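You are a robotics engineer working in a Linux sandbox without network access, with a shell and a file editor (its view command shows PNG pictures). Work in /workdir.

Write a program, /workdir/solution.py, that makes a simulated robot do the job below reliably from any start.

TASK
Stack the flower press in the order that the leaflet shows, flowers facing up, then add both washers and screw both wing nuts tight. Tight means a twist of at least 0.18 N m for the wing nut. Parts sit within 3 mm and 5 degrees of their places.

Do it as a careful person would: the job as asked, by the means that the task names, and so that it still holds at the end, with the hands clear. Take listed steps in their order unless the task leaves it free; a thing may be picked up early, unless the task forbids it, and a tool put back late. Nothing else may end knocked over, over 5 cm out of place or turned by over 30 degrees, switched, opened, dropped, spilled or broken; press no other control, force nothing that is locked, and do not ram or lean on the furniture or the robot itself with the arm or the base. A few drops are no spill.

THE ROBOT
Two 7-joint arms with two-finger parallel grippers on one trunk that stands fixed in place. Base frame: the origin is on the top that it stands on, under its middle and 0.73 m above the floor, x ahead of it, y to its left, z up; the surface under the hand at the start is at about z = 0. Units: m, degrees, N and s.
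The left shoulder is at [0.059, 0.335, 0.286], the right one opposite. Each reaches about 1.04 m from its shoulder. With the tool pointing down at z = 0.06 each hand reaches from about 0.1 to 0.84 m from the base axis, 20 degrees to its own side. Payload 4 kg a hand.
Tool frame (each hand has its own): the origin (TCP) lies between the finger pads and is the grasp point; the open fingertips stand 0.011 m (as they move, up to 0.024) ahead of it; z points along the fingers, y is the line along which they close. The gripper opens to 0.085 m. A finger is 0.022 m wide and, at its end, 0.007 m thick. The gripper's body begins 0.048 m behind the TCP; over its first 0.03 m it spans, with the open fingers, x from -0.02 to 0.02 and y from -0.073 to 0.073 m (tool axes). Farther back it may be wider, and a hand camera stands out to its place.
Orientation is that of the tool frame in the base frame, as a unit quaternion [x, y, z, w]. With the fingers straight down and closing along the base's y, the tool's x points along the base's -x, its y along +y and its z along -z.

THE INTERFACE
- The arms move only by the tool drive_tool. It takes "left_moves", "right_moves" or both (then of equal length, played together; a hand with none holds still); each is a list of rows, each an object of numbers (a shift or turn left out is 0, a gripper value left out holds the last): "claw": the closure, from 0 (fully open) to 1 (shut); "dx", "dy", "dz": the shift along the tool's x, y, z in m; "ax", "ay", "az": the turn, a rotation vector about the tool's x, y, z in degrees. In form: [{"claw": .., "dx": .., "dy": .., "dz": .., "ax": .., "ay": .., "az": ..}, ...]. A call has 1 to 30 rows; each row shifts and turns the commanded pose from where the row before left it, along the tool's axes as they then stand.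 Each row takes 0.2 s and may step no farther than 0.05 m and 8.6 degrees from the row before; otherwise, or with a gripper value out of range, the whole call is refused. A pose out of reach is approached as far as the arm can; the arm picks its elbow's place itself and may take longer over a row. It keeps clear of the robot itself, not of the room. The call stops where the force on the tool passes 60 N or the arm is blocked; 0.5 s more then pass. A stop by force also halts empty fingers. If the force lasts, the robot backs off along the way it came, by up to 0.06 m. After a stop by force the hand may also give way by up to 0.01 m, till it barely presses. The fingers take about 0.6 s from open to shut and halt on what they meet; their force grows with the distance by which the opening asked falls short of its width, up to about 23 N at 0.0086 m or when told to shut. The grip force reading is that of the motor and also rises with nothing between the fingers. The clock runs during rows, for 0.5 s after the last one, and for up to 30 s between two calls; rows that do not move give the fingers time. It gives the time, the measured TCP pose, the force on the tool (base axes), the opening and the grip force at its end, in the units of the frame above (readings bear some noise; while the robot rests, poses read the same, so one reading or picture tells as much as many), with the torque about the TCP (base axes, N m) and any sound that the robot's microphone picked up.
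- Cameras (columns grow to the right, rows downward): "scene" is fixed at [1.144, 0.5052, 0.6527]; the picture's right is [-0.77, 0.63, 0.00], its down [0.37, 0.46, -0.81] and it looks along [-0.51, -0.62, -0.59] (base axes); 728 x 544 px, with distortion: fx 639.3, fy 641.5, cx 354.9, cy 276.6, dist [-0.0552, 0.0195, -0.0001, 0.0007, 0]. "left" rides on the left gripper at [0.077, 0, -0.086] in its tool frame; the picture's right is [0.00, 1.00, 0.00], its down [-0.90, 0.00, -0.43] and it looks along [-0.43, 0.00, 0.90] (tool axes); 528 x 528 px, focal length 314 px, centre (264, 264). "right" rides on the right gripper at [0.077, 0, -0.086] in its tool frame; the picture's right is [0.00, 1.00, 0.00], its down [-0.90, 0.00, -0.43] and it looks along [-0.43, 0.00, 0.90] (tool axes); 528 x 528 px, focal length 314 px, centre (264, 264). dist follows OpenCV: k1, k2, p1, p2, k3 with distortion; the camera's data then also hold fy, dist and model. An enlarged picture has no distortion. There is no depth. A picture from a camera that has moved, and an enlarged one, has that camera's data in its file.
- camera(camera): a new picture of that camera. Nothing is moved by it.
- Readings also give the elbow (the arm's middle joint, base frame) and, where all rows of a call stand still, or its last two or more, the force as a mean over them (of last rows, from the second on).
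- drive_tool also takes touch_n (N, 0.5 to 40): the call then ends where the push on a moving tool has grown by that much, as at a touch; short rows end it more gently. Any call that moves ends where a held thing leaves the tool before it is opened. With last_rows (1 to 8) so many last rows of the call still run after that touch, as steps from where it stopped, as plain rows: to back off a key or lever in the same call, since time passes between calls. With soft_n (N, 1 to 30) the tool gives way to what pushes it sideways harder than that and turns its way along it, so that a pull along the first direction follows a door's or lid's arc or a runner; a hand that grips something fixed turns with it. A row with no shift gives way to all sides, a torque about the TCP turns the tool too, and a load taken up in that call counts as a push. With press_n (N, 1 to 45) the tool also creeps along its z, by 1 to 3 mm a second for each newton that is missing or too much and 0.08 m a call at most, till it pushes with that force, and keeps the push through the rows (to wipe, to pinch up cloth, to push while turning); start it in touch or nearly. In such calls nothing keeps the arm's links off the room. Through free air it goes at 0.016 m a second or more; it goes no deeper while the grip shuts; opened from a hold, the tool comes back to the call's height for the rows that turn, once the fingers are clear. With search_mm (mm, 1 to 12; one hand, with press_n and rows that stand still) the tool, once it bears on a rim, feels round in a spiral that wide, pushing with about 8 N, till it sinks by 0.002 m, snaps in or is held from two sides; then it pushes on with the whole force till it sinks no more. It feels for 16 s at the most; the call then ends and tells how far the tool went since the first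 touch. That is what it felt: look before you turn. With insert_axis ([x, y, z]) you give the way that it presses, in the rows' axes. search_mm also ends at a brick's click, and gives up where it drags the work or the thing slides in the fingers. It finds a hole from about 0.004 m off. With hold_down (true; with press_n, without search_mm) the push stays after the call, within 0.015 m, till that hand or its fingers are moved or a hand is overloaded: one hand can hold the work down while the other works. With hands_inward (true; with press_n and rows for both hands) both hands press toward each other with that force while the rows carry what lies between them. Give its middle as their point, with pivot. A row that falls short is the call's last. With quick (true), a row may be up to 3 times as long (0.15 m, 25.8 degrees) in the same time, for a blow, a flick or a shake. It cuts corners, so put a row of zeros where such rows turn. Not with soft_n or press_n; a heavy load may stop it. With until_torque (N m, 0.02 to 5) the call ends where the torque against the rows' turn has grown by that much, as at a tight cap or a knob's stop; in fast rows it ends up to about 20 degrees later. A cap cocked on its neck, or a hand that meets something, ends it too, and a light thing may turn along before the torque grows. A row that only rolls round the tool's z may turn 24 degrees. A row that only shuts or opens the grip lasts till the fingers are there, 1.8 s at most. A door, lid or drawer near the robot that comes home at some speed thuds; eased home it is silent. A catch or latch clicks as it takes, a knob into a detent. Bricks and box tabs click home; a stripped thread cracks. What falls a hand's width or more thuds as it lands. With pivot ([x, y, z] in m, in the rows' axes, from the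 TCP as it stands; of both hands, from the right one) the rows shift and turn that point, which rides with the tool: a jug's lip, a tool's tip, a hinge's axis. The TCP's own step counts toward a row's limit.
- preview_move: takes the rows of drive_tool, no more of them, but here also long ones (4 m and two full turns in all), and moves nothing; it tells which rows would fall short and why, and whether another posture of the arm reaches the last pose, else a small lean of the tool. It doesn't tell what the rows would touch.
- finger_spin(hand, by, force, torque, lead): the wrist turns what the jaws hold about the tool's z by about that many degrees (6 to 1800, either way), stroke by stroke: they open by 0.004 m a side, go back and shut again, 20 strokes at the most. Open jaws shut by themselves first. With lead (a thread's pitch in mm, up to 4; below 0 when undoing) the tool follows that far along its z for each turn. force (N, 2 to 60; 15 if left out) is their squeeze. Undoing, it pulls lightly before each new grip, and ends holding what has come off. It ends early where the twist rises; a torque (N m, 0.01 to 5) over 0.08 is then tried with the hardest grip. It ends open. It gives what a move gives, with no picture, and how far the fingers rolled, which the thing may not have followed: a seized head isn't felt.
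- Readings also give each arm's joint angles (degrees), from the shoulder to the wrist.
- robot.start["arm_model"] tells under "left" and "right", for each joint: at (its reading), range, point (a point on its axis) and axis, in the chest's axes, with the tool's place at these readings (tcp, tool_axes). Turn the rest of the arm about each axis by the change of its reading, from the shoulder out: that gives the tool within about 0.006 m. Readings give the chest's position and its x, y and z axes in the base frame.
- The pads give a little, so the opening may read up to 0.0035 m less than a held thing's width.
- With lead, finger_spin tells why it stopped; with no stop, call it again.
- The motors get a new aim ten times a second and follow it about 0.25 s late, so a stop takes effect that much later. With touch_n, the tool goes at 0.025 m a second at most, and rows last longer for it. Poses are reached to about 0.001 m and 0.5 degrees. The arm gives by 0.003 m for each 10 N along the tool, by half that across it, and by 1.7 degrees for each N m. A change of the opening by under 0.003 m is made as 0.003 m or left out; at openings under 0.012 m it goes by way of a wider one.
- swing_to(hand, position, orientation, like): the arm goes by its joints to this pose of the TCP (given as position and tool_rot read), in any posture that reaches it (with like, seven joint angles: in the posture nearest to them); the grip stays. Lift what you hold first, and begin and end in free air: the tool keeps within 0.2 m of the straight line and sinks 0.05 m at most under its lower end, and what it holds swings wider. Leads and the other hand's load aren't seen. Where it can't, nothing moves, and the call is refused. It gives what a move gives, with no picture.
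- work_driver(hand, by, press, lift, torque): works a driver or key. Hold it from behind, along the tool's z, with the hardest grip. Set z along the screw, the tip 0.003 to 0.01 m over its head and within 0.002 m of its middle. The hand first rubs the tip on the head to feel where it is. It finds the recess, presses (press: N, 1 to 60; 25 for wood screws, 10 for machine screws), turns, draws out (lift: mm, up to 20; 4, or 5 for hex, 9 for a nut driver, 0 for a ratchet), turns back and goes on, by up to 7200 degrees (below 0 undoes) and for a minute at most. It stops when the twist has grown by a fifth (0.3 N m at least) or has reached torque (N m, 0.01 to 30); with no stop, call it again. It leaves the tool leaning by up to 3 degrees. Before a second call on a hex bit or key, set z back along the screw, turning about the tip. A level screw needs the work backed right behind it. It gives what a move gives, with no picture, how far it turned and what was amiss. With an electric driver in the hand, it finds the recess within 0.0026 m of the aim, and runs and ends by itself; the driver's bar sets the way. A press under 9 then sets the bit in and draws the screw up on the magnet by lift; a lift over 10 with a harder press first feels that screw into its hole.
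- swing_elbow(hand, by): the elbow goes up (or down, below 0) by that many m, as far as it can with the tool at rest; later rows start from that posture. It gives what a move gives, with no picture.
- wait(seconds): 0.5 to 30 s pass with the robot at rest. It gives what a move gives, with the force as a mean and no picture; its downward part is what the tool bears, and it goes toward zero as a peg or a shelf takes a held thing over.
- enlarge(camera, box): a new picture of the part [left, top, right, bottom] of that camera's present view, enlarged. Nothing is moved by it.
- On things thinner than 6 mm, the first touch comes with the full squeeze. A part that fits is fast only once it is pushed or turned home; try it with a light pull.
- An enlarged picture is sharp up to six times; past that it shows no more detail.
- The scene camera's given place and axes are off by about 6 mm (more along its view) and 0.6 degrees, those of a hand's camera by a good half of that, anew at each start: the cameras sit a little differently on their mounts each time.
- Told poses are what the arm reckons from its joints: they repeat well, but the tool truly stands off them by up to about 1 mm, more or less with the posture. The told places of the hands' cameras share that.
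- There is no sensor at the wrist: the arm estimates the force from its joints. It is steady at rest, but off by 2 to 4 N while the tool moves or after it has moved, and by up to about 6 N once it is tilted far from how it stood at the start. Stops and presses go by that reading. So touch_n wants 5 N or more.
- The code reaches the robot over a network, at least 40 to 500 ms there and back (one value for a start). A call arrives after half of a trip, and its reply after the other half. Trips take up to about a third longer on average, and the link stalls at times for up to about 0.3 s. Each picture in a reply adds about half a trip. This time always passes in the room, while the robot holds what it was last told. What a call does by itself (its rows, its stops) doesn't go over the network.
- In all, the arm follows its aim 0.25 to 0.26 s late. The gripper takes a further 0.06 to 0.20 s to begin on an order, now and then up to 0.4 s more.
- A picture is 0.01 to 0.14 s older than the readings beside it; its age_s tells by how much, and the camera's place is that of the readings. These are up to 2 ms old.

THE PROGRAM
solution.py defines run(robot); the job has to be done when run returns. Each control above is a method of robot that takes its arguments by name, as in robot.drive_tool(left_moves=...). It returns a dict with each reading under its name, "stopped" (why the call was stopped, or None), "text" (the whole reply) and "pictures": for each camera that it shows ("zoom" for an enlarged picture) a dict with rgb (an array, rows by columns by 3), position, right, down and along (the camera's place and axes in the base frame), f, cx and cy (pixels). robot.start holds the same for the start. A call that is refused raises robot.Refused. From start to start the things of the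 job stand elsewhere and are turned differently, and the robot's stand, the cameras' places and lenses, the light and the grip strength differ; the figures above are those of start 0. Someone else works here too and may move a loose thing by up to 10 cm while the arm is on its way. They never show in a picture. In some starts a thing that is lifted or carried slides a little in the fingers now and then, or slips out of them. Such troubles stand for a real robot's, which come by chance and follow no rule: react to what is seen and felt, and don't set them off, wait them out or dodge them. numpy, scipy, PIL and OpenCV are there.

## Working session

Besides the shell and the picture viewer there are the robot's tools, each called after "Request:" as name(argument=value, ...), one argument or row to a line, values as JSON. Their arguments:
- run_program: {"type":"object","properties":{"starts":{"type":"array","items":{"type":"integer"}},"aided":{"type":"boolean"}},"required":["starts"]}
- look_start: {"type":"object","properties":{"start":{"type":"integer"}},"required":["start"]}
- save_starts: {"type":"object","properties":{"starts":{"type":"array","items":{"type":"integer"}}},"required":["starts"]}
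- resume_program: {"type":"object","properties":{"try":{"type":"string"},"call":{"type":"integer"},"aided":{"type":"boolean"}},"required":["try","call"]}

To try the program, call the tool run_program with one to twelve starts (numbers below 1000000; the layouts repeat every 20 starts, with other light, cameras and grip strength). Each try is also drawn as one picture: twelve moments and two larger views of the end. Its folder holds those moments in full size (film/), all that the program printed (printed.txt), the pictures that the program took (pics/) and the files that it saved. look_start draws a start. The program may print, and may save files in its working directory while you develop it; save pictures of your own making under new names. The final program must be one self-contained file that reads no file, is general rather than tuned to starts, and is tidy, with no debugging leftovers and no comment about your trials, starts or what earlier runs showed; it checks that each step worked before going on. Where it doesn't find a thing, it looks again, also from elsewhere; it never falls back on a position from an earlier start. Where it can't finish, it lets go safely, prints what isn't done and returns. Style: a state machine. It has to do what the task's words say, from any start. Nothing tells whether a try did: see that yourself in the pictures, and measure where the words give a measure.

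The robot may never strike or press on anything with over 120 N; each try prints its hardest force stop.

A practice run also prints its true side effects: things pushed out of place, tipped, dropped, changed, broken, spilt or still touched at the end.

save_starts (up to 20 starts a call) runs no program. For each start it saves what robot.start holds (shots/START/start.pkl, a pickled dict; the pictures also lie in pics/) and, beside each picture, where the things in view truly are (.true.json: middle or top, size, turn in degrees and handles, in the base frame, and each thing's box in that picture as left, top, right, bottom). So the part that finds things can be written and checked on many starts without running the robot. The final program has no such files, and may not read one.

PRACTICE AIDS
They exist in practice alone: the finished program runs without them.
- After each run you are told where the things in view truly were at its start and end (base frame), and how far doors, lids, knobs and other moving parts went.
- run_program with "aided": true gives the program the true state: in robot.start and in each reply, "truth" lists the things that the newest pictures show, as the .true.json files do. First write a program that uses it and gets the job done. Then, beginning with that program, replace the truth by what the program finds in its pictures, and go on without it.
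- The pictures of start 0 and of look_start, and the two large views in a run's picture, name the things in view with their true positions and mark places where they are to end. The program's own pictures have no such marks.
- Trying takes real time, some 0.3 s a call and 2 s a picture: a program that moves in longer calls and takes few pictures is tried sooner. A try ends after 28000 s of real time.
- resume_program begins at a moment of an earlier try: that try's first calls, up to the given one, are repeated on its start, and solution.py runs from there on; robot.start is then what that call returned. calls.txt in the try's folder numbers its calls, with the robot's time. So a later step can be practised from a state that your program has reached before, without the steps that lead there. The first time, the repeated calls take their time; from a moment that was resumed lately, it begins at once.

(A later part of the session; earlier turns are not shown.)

```bash
cd /workdir && cat dev/p4_arm.py
```

```text
# ---------------------------------------------------------------- the arms
#
# A pose is (x, y, z, azimuth, lean). The fingers always close along a level line. The
# azimuth is the side on which the hand's camera stands; a positive lean tips the fingers
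# toward that side, which brings the camera on top.

CARRY_Z = 0.116
HIGH_Z = 0.37
FULL_OPENING = 0.085
ARM_REACH = 0.716
JOINT_MARGIN = np.array([10, 10, 10, 6, 10, 6, 14])
ELBOW_SWIVEL = 15.0
LINK_RADIUS = 0.062
ARM_STIFFNESS = np.array([5000.0, 5000.0, 3000.0])


def hand_spheres(opening):
    """Spheres (x, y, z, radius) in the tool frame: two for the fingertips, then hand, camera and wrist."""
    pairs = [(0, opening / 2 + 0.003, 0.010, 0.012), (0, 0.012 + 0.39 * opening, -0.035, 0.020),
             (0, 0.041 + 0.13 * opening, -0.065, 0.022), (0.06, 0.028, -0.14, 0.030)]
    single = [(0, 0, -0.105, 0.043), (0, 0, -0.15, 0.045), (0, 0, -0.2, 0.045), (0, 0, -0.25, 0.046),
              (0, 0, -0.31, 0.052), (-0.035, 0, -0.092, 0.024), (0.08, 0, -0.095, 0.024)]
    return np.array([(x, side * y, z, r) for x, y, z, r in pairs for side in (1, -1)] + single)


def tool_axes(azimuth, lean):
    side, a = heading(np.asarray(azimuth, float)), np.radians(np.asarray(lean, float))[..., None]
    x, z = side * np.cos(a) + UP * np.sin(a), side * np.sin(a) - UP * np.cos(a)
    return np.stack([x, np.cross(z, x), z], axis=-1)


def tool_frame(pose):
    return rigid(tool_axes(pose[3], pose[4]), pose[:3])


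def pose_of(frame):
    azimuth = bearing(np.cross(UP, frame[:3, 1]))
    return np.array([*frame[:3, 3], azimuth, np.degrees(np.arctan2(frame[:3, 2] @ heading(azimuth), -frame[2, 2]))])


def pose_with(point_in_tool, place, azimuth, lean=0.0):
    """The pose that brings a point of the tool frame to a place."""
    return np.array([*(place - tool_axes(azimuth, lean) @ point_in_tool), azimuth, lean])


def moved(pose, shift):
    return pose + np.array([*shift, 0.0, 0.0])


def raised(pose, z):
    return moved(pose, UP * (z - pose[2]))


def between(waypoints, stride=0.047, turn=8.3):
    """Poses at even steps along straight lines through the waypoints."""
    poses = [waypoints[0]]
    for a, b in zip(waypoints, waypoints[1:]):
        count = np.ceil(max(np.linalg.norm((b - a)[:3]) / stride, np.linalg.norm((b - a)[3:]) / turn, 1))
        poses += list(np.linspace(a, b, int(count) + 1)[1:])
    return np.array(poses)


def elbow_room(bodies, other):
    """How well bodies of one arm stay off a body of the other, on the scale of Arm.ease."""
    distances = np.linalg.norm(bodies[0][:, :, None] - other[0][0], axis=-1) - bodies[1][:, None] - other[1]
    return (distances.min((1, 2)) - 0.012) / 0.03


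@dataclass
class Load:
    """A part in a hand: the part as it lay, and its frame in the tool frame."""
    part: Part
    frame: np.ndarray


class Room:
    """What the arms have to keep clear of. The holder is the arm that holds the press down, if one does."""

    def __init__(self):
        self.board = self.leaflet = self.press = self.holder = None
        self.stack_top = BOARD_Z + THICKNESS["base"]
        self.post_radius, self.post_top = BOLT_RADIUS, BOLT_TOP_Z

    def on_press(self, z, turn=0.0):
        """A level frame over the middle of the press."""
        return self.press @ level_frame(UP * (z - BOARD_Z), turn)

    def press_bodies(self):
        """Corners of the stack and of the two bolts with what sits on them."""
        stack = box_corners(*np.outer(PLATE_SIZE, (0.5, -0.5)), (BOARD_Z, self.stack_top))
        post = np.vstack([ring(self.post_radius, 12, z)[0] for z in (self.stack_top, self.post_top)])
        return [apply(self.on_press(0.0), body) for body in (stack, post + (HOLE_X, 0, 0), post - (HOLE_X, 0, 0))]

    def floor_under(self, point):
        """Height of the stack, the board or the table, whichever is next below a point."""
        if self.press is not None and point[2] > self.stack_top and self.to_press(at_height(point, BOARD_Z)) == 0:
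            return self.stack_top
        return BOARD_Z if board_margin(self.board, point) > 0 else 0.001

    def to_press(self, points):
        x, y, z = np.moveaxis(np.abs(apply(invert(self.on_press(0.0)), points)), -1, 0)
        stack = np.maximum([x - PLATE_SIZE[0] / 2, y - PLATE_SIZE[1] / 2, z - self.stack_top], 0.0)
        post = np.maximum([np.hypot(x - HOLE_X, y) - self.post_radius, z - self.post_top], 0.0)
        return np.minimum(np.linalg.norm(stack, axis=0), np.linalg.norm(post, axis=0))

    def to_leaflet(self, points):
        if self.leaflet is None:
            return np.ones(points.shape[:-1])
        x, y, z = np.moveaxis(apply(invert(self.leaflet), points), -1, 0)
        face, top = z * np.cos(LEAFLET_SLOPE) - y * np.sin(LEAFLET_SLOPE), LEAFLET_SIZE[1] * np.sin(LEAFLET_SLOPE)
        return np.max([face, z - top, np.abs(x) - LEAFLET_SIZE[0] / 2, y - 0.2], axis=0)

    def to_work(self, points):
        """Distance to the board with its parts, the press, and whatever lies beyond the board's ends."""
        floor = np.full(points.shape[:-1], RAIL_Z + 0.004)
        if self.board is not None:
            along = np.abs(apply(invert(self.board), points)[..., 0])
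            floor += np.clip(2 * (along - BOARD_SIZE[0] / 2), 0.0, 0.1)
        above = points[..., 2] - floor
        return above if self.press is None else np.minimum(above, self.to_press(points))


class Arm:
    """One arm with its gripper and camera."""

    def __init__(self, robot, side, room):
        self.robot, self.side, self.room = robot, side, room
        self.reading = robot.start
        self.outward = 1.0 if side == "left" else -1.0
        model, chest = robot.start["arm_model"][side], np.array(robot.start["chest position"])
        self.shoulder, elbow, wrist = np.array(model["point"])[[1, 3, 5]] + chest
        tcp, axes = model["tcp"] + chest, np.array(model["tool_axes"]).T
        self.lengths = np.linalg.norm([elbow - self.shoulder, wrist - elbow, tcp - wrist], axis=1)
        self.limits = np.array(model["range"], float)
        self.aim = self.frame
        self.lens = View(robot.start["pictures"][side])
        self.camera_in_tool = invert(rigid(axes, self.frame[:3, 3])) @ self.lens.told
        self.mount = self.load = None
        self.gains = 1.0
        self.parked = False

    # -- readings

    def read(self, name):
        return self.reading[f"{self.side}_{name}"]

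    @property
    def frame(self):
        return rigid(Rotation.from_quat(self.read("tool_rot")).as_matrix(), self.read("position"))

    @property
    def pose(self):
        return pose_of(self.frame)

    @property
    def opening(self):
        return self.read("gripper_width")

    # -- reach

    def _joint_angles(self, elbow, wrist, axes):
        """The turn about each joint's axis, from the axis before it to the one after it."""
        upper, fore, hand = unit(elbow - self.shoulder), unit(wrist - elbow), axes[..., 2]
        up = np.broadcast_to(UP, upper.shape)
        chain = np.stack([np.broadcast_to(heading(0.0), upper.shape), up, unit(np.cross(up, upper)), upper,
                          unit(np.cross(upper, fore)), fore, unit(np.cross(fore, hand)), hand, axes[..., 0]], axis=-2)
        before, axis, after = chain[..., :-2, :], chain[..., 1:-1, :], chain[..., 2:, :]
        turns = np.degrees(np.arctan2((np.cross(before, after) * axis).sum(-1), (before * after).sum(-1)))
        out = self.outward
        return wrap(turns * [-out, 1, out, 1, out, 1, out] + [90 * out, 0, 0, 0, 0, 0, -90 * out])

    def posture(self, poses, swivel=ELBOW_SWIVEL):
        """Joint angles, elbow and wrist for poses, with the elbow swung outward by `swivel`."""
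        axes = tool_axes(poses[..., 3], poses[..., 4])
        wrist = poses[..., :3] - self.lengths[2] * axes[..., 2]
        span = np.linalg.norm(wrist - self.shoulder, axis=-1, keepdims=True)
        line = (wrist - self.shoulder) / span
        ahead = (self.lengths[0] ** 2 - self.lengths[1] ** 2 + span ** 2) / (2 * span)
        top = unit(UP - line[..., 2:] * line)
        sideways = top * np.cos(np.radians(swivel)) + self.outward * np.cross(top, line) * np.sin(np.radians(swivel))
        elbow = self.shoulder + ahead * line + np.sqrt(np.maximum(self.lengths[0] ** 2 - ahead ** 2, 1e-6)) * sideways
        return self._joint_angles(elbow, wrist, axes), elbow, wrist

    def body(self, poses, opening, elbow=None):
        """Spheres around the hand and the links for each pose: their centres and their radii."""
        _, planned_elbow, wrist = self.posture(poses)
        elbow = planned_elbow if elbow is None else np.broadcast_to(elbow, wrist.shape)
        spheres = hand_spheres(opening)
        hand = poses[:, None, :3] + np.einsum("nij,kj->nki", tool_axes(poses[:, 3], poses[:, 4]), spheres[:, :3])
        links = np.stack([a + t * (b - a) for a, b in ((self.shoulder, elbow), (elbow, wrist))
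                          for t in np.linspace(0.25, 1, 6)], axis=1)
        return np.concatenate([hand, links], axis=1), np.concatenate([spheres[:, 3], np.full(links.shape[1], LINK_RADIUS)])

    def ease(self, poses, opening=FULL_OPENING):
        """How comfortably the arm takes each pose: below 0 it cannot, from 1 on it has room to spare."""
        poses = np.atleast_2d(poses)
        joints, elbow, wrist = self.posture(poses)
        forward = (unit(elbow - self.shoulder) * unit((wrist - self.shoulder) * (1, 1, 0))).sum(-1)
        slack = np.minimum(joints - self.limits[:, 0], self.limits[:, 1] - joints) - JOINT_MARGIN
        centres, radii = self.body(poses, opening)
        margins = [slack.min(-1) / 20, (np.abs(joints[:, 5]) - 18) / 20, (forward - 0.05) / 0.2,
                   (ARM_REACH - np.linalg.norm(wrist - self.shoulder, axis=-1)) / 0.03,
                   ((self.room.to_work(centres) - radii)[:, 2:].min(-1) - 0.002) / 0.012,
                   ((self.room.to_leaflet(centres) - radii).min(-1) - 0.004) / 0.025]
        holder = self.room.holder
        if holder not in (None, self):
            margins.append(elbow_room((centres, radii), holder.body(holder.pose[None], 0.0, holder.read("elbow"))))
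        return np.min(margins, axis=0)

    def is_twisted(self):
        """Whether the arm has drifted far from the posture that the plans assume."""
        joints = self.read("joint angles")
        elbow = self.posture(self.pose)[1]
        return joints[1] < 0 or np.abs(joints[:5]).max() > 150 or np.linalg.norm(elbow - self.read("elbow")) > 0.2

    def _ways(self, start, end):
        """Lists of waypoints worth trying between two poses; they keep a comfortable distance from the shoulder."""
        def via(z, share_of_way, share_of_turn):
            outward = at_height(start + share_of_way * (end - start), 0.0) - at_height(self.shoulder, 0.0)
            place = self.shoulder + unit(outward) * np.clip(np.linalg.norm(outward), 0.42, 0.66 if z < HIGH_Z else 0.57)
            return np.array([*place[:2], z, start[3] + share_of_turn * (end - start)[3], 0.0])

        yield []
        for z in (0.2, HIGH_Z):
            above_start, above_end = ([raised(pose, max(z, pose[2]))] for pose in (start, end))
            vias = [[via(z, *shares)] for shares in itertools.product((0.5, 0.2, 0.8, 0, 1), (0.5, 0, 1))]
            arcs = [[via(z, share, np.clip(share + lead, 0, 1)) for share in (0.0, 0.35, 0.65, 1.0)] for lead in (0, 0.5, -0.5)]
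            for way in vias + arcs + [arc[1:3] for arc in arcs]:
                yield from (way, way + above_end, above_start + way)

    def route(self, start, goal):
        """Waypoints from one raised pose to another that keep within the joints' ranges and well clear of things."""
        least = min(0.0, *self.ease([start, goal])) - 0.15
        turn = wrap(goal[3] - start[3])
        best, best_cost = None, np.inf
        for azimuth in start[3] + np.array([turn, turn - np.copysign(360, turn)]):
            end = np.array([*goal[:3], azimuth, goal[4]])
            for way in self._ways(start, end):
                poses = between([start, *way, end])
                if len(poses) >= best_cost:
                    continue
                ease = self.ease(poses)
                sweep = (self.room.to_leaflet(poses[:, :3]) - 0.075) / 0.04
                from_ends = np.minimum(np.arange(len(poses)), np.arange(len(poses))[::-1])
                comfort = np.minimum(ease + 0.15 * from_ends * (from_ends < 4), 1.0)
                cost = len(poses) + 10 * (1 - comfort.min()) + 40 * np.maximum(1 - sweep, 0).max()
                if ease.min() >= least and sweep.min() >= min(0.0, sweep[0], sweep[-1]) - 0.1 and cost < best_cost:
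                    best, best_cost = [*way, end], cost
        if best is None:
            raise Setback(f"no clear way for the {self.side} arm")
        return best

    # -- motion: rows_* give rows and carry the aim along, play runs them

    def rows_to(self, *waypoints, stride=0.047):
        start = pose_of(self.aim)
        start[3] = waypoints[0][3] + wrap(start[3] - waypoints[0][3])
        rows = []
        for pose in between([start, *waypoints], stride)[1:]:
            step = invert(self.aim) @ tool_frame(pose)
            shift, turn = step[:3, 3].round(4), Rotation.from_matrix(step[:3, :3]).as_rotvec(degrees=True).round(1)
            rows.append(dict(zip(("dx", "dy", "dz", "ax", "ay", "az"), [*shift.tolist(), *turn.tolist()])))
            self.aim = self.aim @ nudge([*shift, *np.radians(turn)])
        return rows

    def rows_roll(self, angle, step=22.5):
        """A turn about the tool's own axis, clockwise as seen from the wrist."""
        count = max(int(np.ceil(abs(angle) / step - 1e-6)), 1)
        self.aim = self.aim @ level_frame(0 * UP, angle)
        return count * [{"az": float(angle / count)}]

    def rows_advance(self, distance):
        self.aim = self.aim @ level_frame(distance * UP, 0.0)
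        return [{"dz": float(distance)}]

    def rows_relax(self):
        """Take any push off the tool."""
        return self.rows_to(np.array([*self.pose[:3], *pose_of(self.aim)[3:]]))

    @staticmethod
    def rows_open(*openings):
        return [{"claw": float(np.clip(1 - opening / FULL_OPENING, 0, 1))} for opening in openings]

    def play(self, rows, **options):
        """Run rows; True if they all ran."""
        for first in range(0, len(rows), 30):
            try:
                self.reading = self.robot.drive_tool(**{f"{self.side}_moves": rows[first:first + 30]}, **options)
            except self.robot.Refused as refusal:
                self.aim = self.frame
                raise Setback(f"a move was refused: {refusal}") from refusal
            stop = self.reading["stopped"] or ""
            if stop:
                rep(self, 'stop')
                self.aim = self.frame
            if self.load and (self.opening < 0.0015 or "left the tool" in stop):
                kind, self.load = self.load.part.kind, None
                raise Setback(f"the {kind} slipped out of the fingers")
            if stop:
                return False
        return True

    def move(self, pose, stride=0.04, **options):
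        """Go straight to a pose nearby; True unless a touch ended the move."""
        self.parked = False
        done = self.play(self.rows_to(pose, stride=stride), **options)
        if np.linalg.norm(self.frame[:3, 3] - self.aim[:3, 3]) > 0.012:
            self.aim = self.frame
            raise Setback(f"the {self.side} arm fell short")
        return done

    def rise(self, z=CARRY_Z):
        pose = pose_of(self.aim)
        if pose[2] < z - 0.004:
            self.move(raised(pose, z))

    def close_in(self, pose, heights=(0.010, 0.004, 0.0)):
        """Come down to a pose in steps, taking out what the joints' friction leaves over; gives the pose aimed at."""
        trim = np.zeros(5)
        for height in (*heights, 0.0, 0.0):
            goal = moved(pose, height * UP)
            self.move(goal + trim)
            miss = goal - self.pose
            miss[3] = wrap(miss[3])
            if height == 0 and np.linalg.norm(miss[:2]) < 0.00045:
                break
            trim += 0.8 * miss
        return pose_of(self.aim)

    def travel(self, goal, opening=None):
        """Go to a raised pose by a clear way; the fingers may be set to an opening meanwhile."""
        self.rise()
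        self.parked = False
        start = pose_of(self.aim)
        rows = self.rows_to(start, *self.route(start, goal))[1:]
        if opening is not None:
            rows = [{**rows[0], **self.rows_open(opening)[0]}, *rows[1:], *(3 - len(rows)) * [{}]]
        self.play(rows)
        miss = invert(tool_frame(goal)) @ self.frame
        note(posture_text(self))
        if np.linalg.norm(miss[:3, 3]) > 0.006 or Rotation.from_matrix(miss[:3, :3]).magnitude() > 0.04:
            note('SHORT', goal, self.pose, self.reading['text'][:700])
            self.aim = self.frame
            raise Setback(f"the {self.side} arm fell short")
        self._take_out_drift()

    def _take_out_drift(self):
        """Rows are relative, so over a long way the aim drifts from the robot's: by whatever exceeds the joints' slack."""
        miss = invert(self.aim) @ self.frame
        parts = (miss[:3, 3], 0.0008), (Rotation.from_matrix(miss[:3, :3]).as_rotvec(), np.radians(0.35))
        self.aim = self.aim @ nudge(np.concatenate([unit(part) * max(np.linalg.norm(part) - slack, 0.0) for part, slack in parts]))

    def park(self, swing=False):
        """Wait high up at the robot's side, in the posture that the plans assume."""
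        if self.parked:
            return
        spot = at_height(self.shoulder + 0.43 * heading(42 * self.outward), HIGH_Z)
        poses = np.array([(*spot, azimuth, 0.0) for azimuth in range(0, 360, 10)])
        pose = poses[np.abs(self.posture(poses)[0][:, 6] - np.clip(self.read("joint angles")[6], -80, 80)).argmin()]
        joints = self.posture(pose)[0]
        try:
            self.move(raised(self.pose, HIGH_Z)) if swing else self.travel(pose)
        except Setback:
            if self.pose[2] < HIGH_Z - 0.04:
                raise
        if np.abs(joints - self.read("joint angles")).max() > 45 or gap(self.pose, spot) > 0.02:
            quaternion = Rotation.from_matrix(tool_axes(*pose[3:])).as_quat()
            self.reading = self.robot.swing_to(hand=self.side, position=spot.tolist(), orientation=quaternion.tolist(),
                                               like=joints.tolist())
            self.aim = tool_frame(pose)
        self.parked = True

    def bear_down(self, force, tare):
        """Press straight down with about this force and give way sideways, until rows_relax ends it."""
        for _ in range(8):
            excess = self.read("ft_force") - tare - force * UP
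            if np.abs(excess).max() < 3.5:
                break
            self.play(self.rows_to(moved(pose_of(self.aim), np.clip(excess / ARM_STIFFNESS, -0.003, 0.003))))
            note('bear', (self.aim - self.frame)[:3, 3] * 1000, self.read("ft_force"), self.pose)

    def feel_for_hole(self):
        """Push the load lightly straight down and feel round until it sinks; then take the push off."""
        self.play([{}], press_n=6, search_mm=2.5, insert_axis=(-self.frame[2, :3]).tolist())
        self.aim = self.frame
        self.move(moved(self.pose, 0.002 * UP))

    # -- the fingers

    def grasp(self, part, least, most):
        """Shut the fingers on a part and check its width."""
        self.play(self.rows_open(0.0))
        rep(self, 'grasp')
        if not least < self.opening < most:
            raise Setback(f"the fingers missed the {part.kind}")
        self.load = Load(part, invert(self.frame) @ part.frame)

    def lift(self):
        """Raise the load gently and straight up, higher if it hangs aslant."""
        pose, part = pose_of(self.aim), self.load.part
        dip = max(part.centre[2] - part.corners()[:, 2].min() - 0.015, 0.0)
        self.play(self.rows_to(moved(pose, 0.01 * UP), stride=0.005)
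                  + self.rows_to(raised(pose, max(pose[2] + 0.03, CARRY_Z + dip)), stride=0.04))

    def release(self, opening, z):
        """Take any push off, open the fingers and draw back up to a height."""
        self.load = None
        rows = self.rows_relax() if self.pose[2] > self.aim[2, 3] + 0.002 else []
        self.play(rows + self.rows_open(opening))
        self.rise(z)

    # -- the camera

    def _view(self, picture):
        view = View(picture, self.mount, self.gains)
        view.tool = view.told @ invert(self.camera_in_tool)
        inner, tip = self.opening / 2, fingertip_reach(self.opening)
        bodies = [box_corners((-0.022, 0.022), (-0.05, 0.05), (-0.07, -0.046))]
        for side in (1, -1):
            bodies.append(box_corners((-0.013, 0.013), side * np.array([inner - 0.0015, inner + 0.012]), (-0.02, tip + 0.002)))
            bodies.append(np.vstack([box_corners((-0.02, 0.02), side * np.array([inner - 0.002, inner + 0.028]), [tip - 0.03]),
                                     box_corners((-0.02, 0.02), side * np.array([min(inner, 0.015), 0.08]), [-0.06])]))
        return view.without(*[apply(view.tool, corners) for corners in bodies])

    def look(self):
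        return self._view(self.robot.camera(camera=self.side)["pictures"][self.side])

    def look_closely(self, points, margin):
        """An enlarged picture of the part of the view around these points."""
        self.lens.told = self.frame @ self.camera_in_tool
        box = box_around(self.lens, points, margin)
        return self._view(self.robot.enlarge(camera=self.side, box=box)["pictures"]["zoom"])


def box_around(view, points, margin):
    points = np.atleast_2d(points)
    pixels = view.project(points)
    low, high = pixels.min(0), pixels.max(0)
    half = (high - low) / 2 + margin * view.pixels_per_metre(points.mean(0))
    half = np.clip((half / view.size).max(), 1 / 12, 0.5) * view.size
    centre = np.clip((low + high) / 2, half, view.size - half)
    return [int(round(n)) for n in (*(centre - half), *(centre + half))]
```

```bash
cd /workdir && sed -n 1,520p dev/p5_job.py
```

```text
# ---------------------------------------------------------------- grips

FINGER_WIDTH = 0.022
LEANS = (0, 10, -10, 20, -18, 28, 36, 44)
PLATE_OPENING = 0.070
WASHER_OPENING = 0.026
CORNER_LEAN = 46
DRAG_LENGTH = 0.024
NUT_OPENING = 0.042
HUB_OPENING = 0.028
HUB_WIDTHS = (0.011, 0.0148)
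NUT_VIEW_Z = CARRY_Z + 0.006


@dataclass
class Plan:
    """One way for an arm to do a step: the poses that it has to take, and what comes after it."""
    arm: Arm
    poses: list
    opening: float
    cost: float = 0.0
    part: Part = None
    then: object = None


def pose_for(in_hand, goal):
    """The pose that brings a frame which rides with the tool as near as can be to a goal frame."""
    azimuth, lean = pose_of(goal @ invert(in_hand))[3:]
    return pose_with(in_hand[:3, 3], goal[:3, 3], azimuth, lean)


def lean_to_level(in_hand):
    """The lean at which the z axis of a frame that rides with the tool points up."""
    return float(np.degrees(np.arctan2(in_hand[0, 2], -in_hand[2, 2])))


def over(pose):
    return raised(pose, max(CARRY_Z, pose[2] + 0.06))


def pinch(place, lowest, width, azimuth, lean=0.0):
    """The pose that brings the fingertips, closed to a width, to a place but no lower than a height."""
    z = max(place[2], lowest + 0.009 * abs(np.sin(np.radians(lean))))
    return pose_with((0, 0, fingertip_reach(width)), at_height(place, z), azimuth, lean)


def lowest_fingertip(pose, width):
    return apply(tool_frame(pose), box_corners((-0.009, 0.009), [0], [fingertip_reach(width)]))[:, 2].min()


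def finger_prints(pose, opening, width):
    """Points that the fingertips sweep as they close from an opening to a width."""
    ys = np.linspace(width / 2 + 0.003, opening / 2 + 0.007, 4)
    return apply(tool_frame(pose), box_corners(FINGER_WIDTH * np.linspace(-0.5, 0.5, 5), [*ys, *-ys], [fingertip_reach(width)]))


def plate_grip(plate, floor, azimuth, lean, offset=0.0, overhang=0.0045):
    """The pose in which the fingertips take a plate by its long edges and reach a little below it."""
    thickness, sag = THICKNESS[plate.kind], max(abs(plate.frame[2, 1]) * PLATE_SIZE[1] / 2 - 0.001, 0.0)
    spare = np.clip(plate.centre[2] - sag - thickness - floor - 0.0045, -0.0005, 0.0025)
    place = apply(plate.frame, (offset, 0, -min(thickness + overhang, 0.0095))) - sag * UP
    return pinch(place, floor + spare, PLATE_SIZE[1], azimuth, lean)


def lies_bare(washer, floor):
    return tilt_of(washer.frame) < 12 and washer.centre[2] < floor + WASHER_THICKNESS + 0.002


def washer_grips(washer, floor):
    """Poses in which the fingers take a washer by its rim, each with the lean that then holds it level.

    On a rail the fingertips reach down past it. If it leans they stand beside what it leans on.
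    If it lies bare on the floor only their sharp corners get a hold on it.
    """
    width, tilt = 2 * WASHER_RADIUS, tilt_of(washer.frame)
    if lies_bare(washer, floor):
        corner = np.array([-FINGER_WIDTH / 2, 0.0, fingertip_reach(width)])
        return [(pose_with(corner, at_height(washer.centre + 0.0005 * heading(azimuth), floor), azimuth, lean), lean)
                for azimuth in range(0, 360, 10) for lean in (CORNER_LEAN, CORNER_LEAN - 9)]
    if tilt >= 12:
        downhill = bearing(washer.frame[:3, 2])
        place = at_height(washer.centre + 0.008 * heading(downhill), floor + 0.001)
        return [(pinch(place, 0.0, width, downhill + turn), lean) for turn, lean in ((0, tilt), (180, -tilt))]
    return [(pinch(washer.centre - 0.005 * UP, floor - 0.0005, width, azimuth, lean), lean)
            for azimuth in range(0, 360, 10) for lean in (0, 10, -10, 20, 30)]


def press_viewpoints(centre, azimuth, lean, asides=(0.07, -0.07), depths=(0.10, 0.085)):
    """Poses from which the camera sees both bolts past the fingers and what they hold."""
    poses = np.array([pose_with((0.045 + 0.0005 * min(lean, 0), aside, depth), at_height(centre, BOLT_TOP_Z), azimuth, lean)
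                      for aside in asides for depth in depths])
    poses[:, 2] = np.maximum(poses[:, 2], CARRY_Z)
    return poses


def bolt_poses(top, point_in_tool, azimuth, lean):
    """The pose from which a held point and a bolt's top are both seen, and the one that joins them."""
    viewpoint = pose_with(point_in_tool, top + 0.02 * UP - 0.028 * heading(azimuth), azimuth, lean)
    return [raised(viewpoint, max(viewpoint[2], CARRY_Z)), pose_with(point_in_tool, top, azimuth, lean)]


# ---------------------------------------------------------------- the job

STROKE_STEP = 22.5
HOLDING_SPOTS = np.array([(-0.028, 0.0, 0.0), (-0.034, 0.014, 0.0), (-0.034, -0.014, 0.0)])
HOLDING_LEANS = (-60, -55, -50, -45, -40, -30, 40, 50, 60, 70)
HOLDING_FORCE = 25.0
TIGHT_OPENING = 0.0146
TIGHT_TWIST = 0.85
EASED_BY = 2.5
MOST_STEPS = 18
MOST_SETBACKS = 10
MOST_STATES = 120


class Job:
    """The state machine. Each state is a method that does one thing, checks it, and gives the next state."""

    def __init__(self, robot):
        self.robot, self.room = robot, Room()
        self.arms = [Arm(robot, side, self.room) for side in ("left", "right")]
        self.arm, self.to_calibrate = self.arms[1], list(self.arms)
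        self.overview = None
        self.steps, self.done = [], 0
        self.loose, self.false_leads, self.vacated = [], [], []
        self.nutted, self.tight_at = set(), {}
        self.search_places = [0.0, 0.22, -0.22]
        self.mishap, self.press_in_doubt = None, False
        self.setbacks = self.misses = self.states_run = 0
        self.random, self.whim = np.random.default_rng(0), np.zeros(4)

    def run(self, state):
        while state is not None:
            note_state(self, state)
            try:
                state = state()
            except (Setback, self.robot.Refused) as setback:
                print(f"Setback: {setback}.")
                self.setbacks += 1
                self.whim = self.random.normal(0.0, 0.1 * min(self.setbacks, 3), 4)
                state = self.recover
            self.states_run += 1
            if state is not None and (self.setbacks > MOST_SETBACKS or self.states_run > MOST_STATES):
                state = self.finish

    # -- progress: a step is a kind of part and, for washers and nuts, the bolt (1 or -1) that it goes on

    @property
    def wanted(self):
        return self.steps[self.done][0]

    @property
    def end(self):
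        return self.steps[self.done][1]

    @property
    def stacked(self):
        return ["base"] + [kind for kind, _ in self.steps[:self.done] if kind in KIT]

    @property
    def bolt(self):
        return bolt_top(self.room.press, self.end)

    @property
    def seat(self):
        """Height of a washer's top on the lid, where a nut comes to rest."""
        return self.room.stack_top + WASHER_THICKNESS

    def step_done(self):
        self.room.stack_top += THICKNESS.get(self.wanted, 0.0)
        self.done += 1
        self.setbacks = self.misses = self.states_run = 0
        self.mishap, self.false_leads, self.whim = None, [], np.zeros(4)
        note('STEP DONE', self.done, dump(self))
        return self.next_step

    # -- choosing and moving

    def best(self, plans, least_ease=-0.3):
        """The plan that an arm takes best, and its merit. After a setback a whim favours other ways than before."""
        best, best_merit = None, -np.inf
        for plan in sorted(plans, key=lambda plan: plan.cost):
            azimuth, lean = plan.poses[0][3:]
            cost = plan.cost + self.whim @ (plan.arm.outward, *heading(azimuth)[:2], lean / 30)
            cost += 0.06 * (plan.arm is not self.arm) + abs(wrap(azimuth - plan.arm.pose[3])) / 4000
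            if 0.7 - cost > best_merit:
                ease = plan.arm.ease(plan.poses, plan.opening).min()
                merit = min(ease, 0.7) - cost - 3.0 * (ease < 0)
                if ease > least_ease and merit > best_merit:
                    best, best_merit = plan, merit
        return best, best_merit

    def choose(self, plans):
        plan, merit = self.best(plans)
        if plan is None:
            raise Setback("no arm can get there")
        note('plan', plan.arm.side, plan.poses[0], merit)
        return plan

    def go(self, plan):
        """Take a plan's first pose, with the other arm out of the way unless it holds the press."""
        self.arm = plan.arm
        for other in self.arms:
            if self.room.holder is None and (other is not self.arm or other.is_twisted()):
                other.park()
        self.arm.travel(plan.poses[0], None if self.arm.load else plan.opening)
        return plan

    def look_over(self, spot):
        """A picture of the ground around a spot."""
        across, middle = bearing(self.room.board[:3, 1]), self.room.board[:3, 3]
        plans = [Plan(arm, [pose_with((0, 0, 0.25), at_height(spot + pull * (middle - spot), BOARD_Z), across + turn, lean)],
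                      FULL_OPENING, abs(wrap(turn, 180)) / 200 + lean / 100 + 2 * pull)
                 for arm, turn, lean, pull in itertools.product(self.arms, range(0, 360, 30), (0, 12, 25), (0, 0.25, 0.5))]
        return self.go(self.choose(plans)).arm.look()

    # -- keeping track of the parts

    def in_stock(self):
        return [part for part in self.loose if part.kind == self.wanted]

    def cover_of(self, plate):
        return next((other for other in self.loose
                     if other is not plate and other.kind == plate.under and plate.overlap(other, 0.004)[0] > 0), None)

    def stack_overlap(self, plate):
        return plate.overlap(Part("base", self.room.press), 0.01)[0]

    def plates_in(self, view, spot, size):
        levels = (0.018, 0.027) + ((0.011, 0.04, 0.055, 0.07, 0.085) if self.setbacks else ())
        return [plate for plate in measure_plates(view, spot, size, levels, self.room.board)
                if plate.kind != "base" and not (plate.kind == self.stacked[-1] and self.stack_overlap(plate) > 0.7)]

    def small_parts_in(self, view, spot, size):
        """Loose washers or nuts, whichever are wanted, on the board and on the lid."""
        finder, z = (find_nuts, BOARD_Z) if self.wanted == "nut" else (find_washers, RAIL_Z)
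        stack, *posts = self.room.press_bodies()
        found = finder(view.without(stack, *posts), level_frame(at_height(spot, z), 0.0), (size, size))
        if not self.setbacks:
            return [part for part in found if board_margin(self.room.board, part.centre) > 0]
        on_lid = finder(view, self.room.on_press(self.room.stack_top), PLATE_SIZE)
        return found + [part for part in on_lid if min(gap(part.centre, bolt_top(self.room.press, end)) for end in (1, -1)) > 0.011]

    def take_stock(self, view, spot, size):
        """Note the loose parts of the sort now wanted that a picture shows around a spot."""
        found = (self.plates_in if self.wanted in KIT else self.small_parts_in)(view, spot, size)
        found = [part for part in found if all(gap(part.centre, lead) > 0.02 for lead in self.false_leads)]
        for part in found:
            part.view = view
        self.loose = found + [old for old in self.loose
                              if not any(new.kind == old.kind and gap(new.centre, old.centre) < 0.02 for new in found)]
        note('stock', stock_text(found))
        return found

    def approach(self, plan, tolerance):
        """Go over a part and look at it again; gives it as it lies now, or None if it is no longer there."""
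        old = self.go(plan).part
        self.loose.remove(old)
        for part in self.take_stock(self.arm.look(), old.centre, 0.26):
            if part.kind == old.kind and gap(part.centre, old.centre) < tolerance:
                return part
        self.mishap, self.misses = old.centre, self.misses + 1
        if self.misses % 3 == 0:
            raise Setback(f"the {old.kind} is not where it was seen")
        return None

    def dismiss(self, part):
        """What did not stand a close look is passed over until a search finds nothing else."""
        self.loose.remove(part)
        self.false_leads.append(part.centre)
        return self.next_step

    def ground_around(self, part):
        """How much room there is at points beside a part, as a function."""
        if part.view is None:
            return self.room.to_press
        ground = Ground(part.view.without(part.corners(0.002), *self.room.press_bodies()), self.room.board)
        return lambda points: np.minimum(ground.clearance(points), self.room.to_press(points) - 0.003)

    def pick_up(self, part, least, most):
        self.arm.grasp(part, least, most)
        self.loose.remove(part)
        self.arm.lift()

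    def update_load(self, zoom, frame, support):
        """Note how a small part sits in the hand. A picture tells little of its height, so what was known counts too."""
        load = self.arm.load
        note('in hand', slip_text(zoom.tool @ load.frame, frame), support)
        if support < 0.6:
            raise Setback(f"the {load.part.kind} cannot be made out in the hand")
        known, seen = (zoom.tool @ load.frame)[2, 3], frame[2, 3]
        frame = zoom.settle(frame, (known + seen) / 2, 0.0 if self.setbacks % 2 else 0.001)
        load.frame = invert(zoom.tool) @ frame
        return frame

    def sight_press(self, view):
        """Update the press's place from the plate that is on top of it; False if the picture does not show that."""
        known = self.room.board if self.room.press is None else self.room.press
        tops = [plate for plate in measure_plates(view, known[:3, 3], 0.45, [self.room.stack_top], self.room.board)
                if plate.kind == self.stacked[-1]
                and abs(plate.centre[2] - self.room.stack_top) < (0.013 if self.arm.mount is None else 0.004)]
        if tops:
            top, yaw = min(tops, key=lambda plate: gap(plate.centre, known[:3, 3])), bearing(known[:3, 0])
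            self.room.press = level_frame(at_height(top.centre, BOARD_Z), yaw + wrap(top.yaw - yaw, 180))
            note('press', top.centre, top.yaw)
        return bool(tops)

    def sight_bolts(self, view):
        """Update the press's place from both bolts; gives the sightings (view, end, pixel)."""
        sightings, tops = [], []
        radius, scales, slack = (0.022, (0.93, 0.98, 1.03, 1.08), 0.015) if self.arm.mount is None else (0.01, (1.0,), 0.0025)
        for end in (1, -1):
            guess = bolt_top(self.room.press, end)
            zoom = self.arm.look_closely(guess, radius + 0.006)
            tops.append(find_bolt(zoom, guess, radius, scales) if view.sees(guess)[0] else None)
            if tops[-1] is None:
                raise Setback("the bolts are not in sight")
            sightings.append((zoom, end, zoom.project(tops[-1])))
        if abs(gap(*tops) - 2 * HOLE_X) > slack:
            raise Setback("what was seen are not the two bolts")
        note('bolts', (press_between(tops) - self.room.press)[:2, 3] * 1000, gap(*tops) * 1000, bearing(tops[0] - tops[1]))
        self.room.press = press_between(tops)
        return sightings

    def sight_bolt(self, zoom):
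        """Update the place of the bolt now worked on; False if the picture does not show its top."""
        top = find_bolt(zoom, self.bolt, 0.009)
        if top is not None:
            note('bolt', (top - self.bolt)[:2] * 1000)
            self.room.press = translated(self.room.press, top - self.bolt)
        return top is not None

    # -- states: getting ready

    def next_step(self):
        if not self.steps:
            return self.find_workplace
        if self.done == len(self.steps):
            return self.finish
        if self.to_calibrate or self.press_in_doubt:
            return self.locate_press
        if self.wanted == "nut" and self.end in self.nutted:
            return self.revisit_press
        if not self.in_stock():
            return self.search
        return {"washer": self.take_washer, "nut": self.take_nut}.get(self.wanted, self.take_plate)

    def find_workplace(self):
        """Find the board and the leaflet from the fixed camera or, failing that, from a raised hand."""
        for arm in self.arms:
            arm.park(swing=True)
        if self.setbacks % 3 == 2:
            self.arm.travel(np.array([0.5, 0.1 * self.arm.outward, 0.4, 0.0, 15.0]))
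            self.overview = self.arm.look()
        else:
            self.overview = View(self.robot.camera(camera="scene")["pictures"]["scene"])
        self.room.board = find_board(self.overview)
        self.room.leaflet = find_leaflet(self.overview, self.room.board)
        if self.setbacks % 3 == 1:
            corners = apply(leaflet_sheet(self.room.leaflet), rectangle_outline(LEAFLET_SIZE)[0])
            zoom = self.robot.enlarge(camera="scene", box=box_around(self.overview, corners, 0.02))["pictures"]["zoom"]
            self.plan_steps(read_order(View(zoom), self.room.leaflet))
            return self.next_step
        return self.read_leaflet

    def read_leaflet(self):
        """Read the leaflet from close by, and correct by its place what was found from afar."""
        leaflet = self.room.leaflet
        target, facing = apply(leaflet_sheet(leaflet), leaflet_cell(2)), bearing(-leaflet[:3, 1])
        plans = [Plan(arm, [pose_with(apply(arm.camera_in_tool, distance * UP), target, facing + turn, lean)], FULL_OPENING,
                      abs(turn) / 100 + abs(lean + 5) / 100)
                 for arm, distance, turn, lean in itertools.product(self.arms, (0.31, 0.35), (0, 15, -15), (0, -10, -20, -30))]
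        view = self.go(self.choose(plans)).arm.look()
        leaflet, support = fit_leaflet(view, leaflet, (0.03, 0.03, 0.004, 0.005, 0.005, 0.03), (0.04, 0.025, 0.012, 0.004))
        note('leaflet', (leaflet - self.room.leaflet)[:3, 3] * 1000, leaflet[:3, 3], bearing(leaflet[:3, 0]), support)
        if support < 0.7:
            raise Setback("the leaflet is not in sight")
        order = read_order(view, leaflet)
        seen, _ = fit_leaflet(self.overview, self.room.leaflet, (0.03, 0.03, 0.03, 0.012, 0.012, 0.012), (0.005, 0.003))
        self.overview.mount = invert(self.overview.told) @ leaflet @ invert(seen) @ self.overview.frame
        self.room.board, self.room.leaflet = find_board(self.overview), leaflet
        note('board', self.room.board[:3, 3], bearing(self.room.board[:3, 0]), order)
        self.plan_steps(order)
        return self.next_step

    def plan_steps(self, order):
        self.steps = [(kind, 0) for kind in order] + [("washer", 1), ("washer", -1), ("nut", 1), ("nut", -1)]

    def locate_press(self):
        spot = (self.room.board if self.room.press is None else self.room.press)[:3, 3]
        view = self.look_over(spot)
        found = self.sight_press(view)
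        if self.room.press is not None:
            self.take_stock(view, spot, 0.5)
            if self.wanted in KIT and any(self.stack_overlap(plate) > 0 for plate in self.in_stock()) and not self.to_calibrate:
                return self.take_plate
        if not found:
            raise Setback("the press is not in sight")
        self.press_in_doubt = False
        return self.calibrate if self.to_calibrate else self.revisit_press if self.setbacks else self.next_step

    def calibrate(self):
        """Find where a hand's camera sits by looking at the bolts from several sides, and its colour cast."""
        arm = self.arm if self.arm in self.to_calibrate else self.to_calibrate[0]
        centre, along = self.room.press[:3, 3], bearing(self.room.press[:3, 0])
        plans = []
        for turn, depth in zip((0, 90, 180, 270), 2 * (0.11, 0.07)):
            plans.append(self.best([Plan(arm, press_viewpoints(centre, along + turn + slack, lean, [0.0], [depth]), FULL_OPENING,
                                         abs(lean) / 100 + abs(slack) / 400)
                                    for slack in (0, 25, -25) for lean in LEANS], 0.0)[0])
        plans = sorted(filter(None, plans), key=lambda plan: arm.posture(plan.poses[0])[0][6])
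        if len(plans) >= 2 and self.setbacks < MOST_SETBACKS - 3:
            sightings = []
            for plan in plans[::1 if arm.read("joint angles")[6] < 0 else -1]:
                view = self.go(plan).arm.look()
                arm.gains = arm.gains * colour_gains(view, self.room.board)
                sightings += self.sight_bolts(view)
            mount, press, miss = fit_mount(sightings, self.room.press)
            note('calibrated', arm.side, mount[:3, 3] * 1000, np.degrees(cv2.Rodrigues(mount[:3, :3])[0].ravel()), miss * 1000, len(sightings), press[:2, 3], bearing(press[:3, 0]), arm.gains)
            if miss > 0.001:
                raise Setback("the sightings of the bolts do not agree")
            arm.mount, self.room.press = mount, press
        self.to_calibrate.remove(arm)
        return self.calibrate if self.to_calibrate else self.next_step

    def search(self):
        """Look over the board, part by part, until the wanted part is found."""
        aside = (0.0, 0.0, -0.13, 0.1)[self.setbacks % 4]
        mishap, self.mishap = self.mishap, None
        for look in range(0 if mishap is not None and board_margin(self.room.board, mishap) > -0.1 else 1, 4):
            if look:
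                self.search_places.append(self.search_places.pop(0))
            spot = apply(self.room.board, (self.search_places[0] * (1 + 3 * abs(aside)), aside, 0)) if look else mishap
            self.take_stock(self.look_over(spot), spot, 0.5)
            if self.in_stock():
                return self.next_step
        self.false_leads.clear()
        lid = next((part for part in self.loose if part.kind == "lid"), None)
        if lid is None or self.setbacks % 3:
            raise Setback(f"no {self.wanted} is in sight")
        self.loose.append(Part(self.wanted, translated(lid.frame, -THICKNESS["lid"] * UP), under="lid"))
        return self.take_plate

    # -- states: the plates

    def stack_goals(self, kind):
        """Where a plate goes on the press, as (frame, cost); the prints are all to point one way."""
        top = self.room.stack_top + THICKNESS[kind]
        either_way = kind == "spacer" or not set(self.stacked) & set(FLOWERS)
        return [(self.room.on_press(top), 0.0), (self.room.on_press(top, 180.0), 0.0 if either_way else 2.0)]

    def rail_goals(self, kind):
        """Free places on the rails, as (frame, cost); best are those from which the press is easily reached."""
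        goals = []
        for place in self.vacated:
            plate = Part(kind, translated(place, THICKNESS[kind] * UP))
            if not any(other.kind in KIT and plate.overlap(other, 0.02)[0] > 0 for other in self.loose):
                for turn in (0.0, 180.0):
                    turned = Part(kind, plate.frame @ level_frame(0 * UP, turn))
                    goals.append((turned.frame, min(0.7 - self.best(self.stacking_plans(turned))[1], 6.0)))
        return goals

    def carrying_plans(self, plate, goals, then):
        floor = self.room.floor_under(plate.centre)
        for arm, side, lean in itertools.product(self.arms, (0, 180), LEANS):
            grip = plate_grip(plate, floor, plate.yaw + side, lean)
            for goal, cost in goals:
                laid = pose_for(invert(tool_frame(grip)) @ plate.frame, goal)
                yield Plan(arm, [over(grip), grip, moved(laid, 0.005 * UP), raised(laid, CARRY_Z)], PLATE_OPENING,
                           cost + abs(lean) / 60 + 0.1 * (lean < 0), plate, then)

    def stacking_plans(self, plate):
        """A plate that lies on or against the press goes before others of its kind."""
        for plan in self.carrying_plans(plate, self.stack_goals(plate.kind), self.thread_plate):
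            if plan.arm.mount is not None:
                viewpoints = press_viewpoints(self.room.press[:3, 3], *plan.poses[2][3:])
                plan.poses.append(viewpoints[plan.arm.ease(viewpoints, PLATE_OPENING).argmax()])
                plan.cost += 0.5 * max(1.7 - plate.score, 0.0) + abs(plate.frame[2, 1]) - 5.0 * (self.stack_overlap(plate) > 0)
                yield plan

    def take_plate(self):
        """Take the next plate, or first one that lies on it; one that is far from the press is laid nearer."""
        plans = [plan for plate in self.in_stock() if not self.cover_of(plate) for plan in self.stacking_plans(plate)]
        if self.best(plans)[1] < -1.0:
            for plate in self.in_stock():
                plate = self.cover_of(plate) or plate
                plans += self.carrying_plans(plate, [(goal, cost + 1.0) for goal, cost in self.rail_goals(plate.kind)], self.put_down)
        plan = self.choose(plans)
        plate = self.approach(plan, 0.015)
        if plate is None or self.cover_of(plate) or abs(wrap(plate.yaw - plan.part.yaw, 180)) > 15:
            return self.next_step
        arm, floor, room_at = self.arm, self.room.floor_under(plate.centre), self.ground_around(plate)
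        azimuth, lean = plan.poses[1][3] + wrap(plate.yaw - plan.poses[1][3], 180), plan.poses[1][4]
        grips = [plate_grip(plate, floor, azimuth, lean, offset) for offset in (0.0, 0.012, -0.012, 0.024, -0.024)]
        clear = [grip for grip in grips if room_at(finger_prints(grip, PLATE_OPENING, PLATE_SIZE[1])).min() > 0.001]
        grip = clear[0] if clear else plate_grip(plate, floor, azimuth, lean, overhang=0.0)
        note('grip', grip, len(clear), gap(grip, grips[0]))
        arm.move(moved(grip, 0.022 * UP))
        if not arm.move(grip, touch_n=6):
            arm.move(moved(arm.pose, 0.0035 * UP))
        if abs(plate.centre[2] - THICKNESS[plate.kind] - RAIL_Z) < 0.002 and tilt_of(plate.frame) < 2.5:
            self.vacated.append(level_frame(at_height(plate.centre, RAIL_Z), plate.yaw))
        self.pick_up(plate, PLATE_SIZE[1] - 0.004, PLATE_SIZE[1] + 0.003)
        return plan.then

    def miss_at_hole(self):
        """How far the bolt under the camera stands off its hole in the held plate, if it can be seen through it."""
        arm, eye = self.arm, (self.arm.frame @ self.arm.camera_in_tool)[:3, 3]
        hole = min(apply(arm.frame @ arm.load.frame, HOLES - THICKNESS[self.wanted] * UP), key=lambda hole: gap(hole, eye))
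        top, score = seek(arm.look_closely(hole, 0.008), ring_outline(BOLT_FLAT_RADIUS), at_height(hole, BOLT_TOP_Z), 0.002, 0.0001)
        note('miss', (top - hole) * 1000, score, gap(hole, eye))
        return at_height(top - hole, 0.0) * (score > 0.55 and gap(hole, eye) < 0.05)

    def thread_plate(self):
        """Measure the bolts and the plate in the hand from one place, then lower the plate over the bolts.

        A plate that is held so askew that it would jam on them is laid down flat first.
        """
        arm, load, room = self.arm, self.arm.load, self.room
        thickness, spread = THICKNESS[self.wanted], (0.006, 0.002, 0.004, 0.03, 0.1, 0.03)
```

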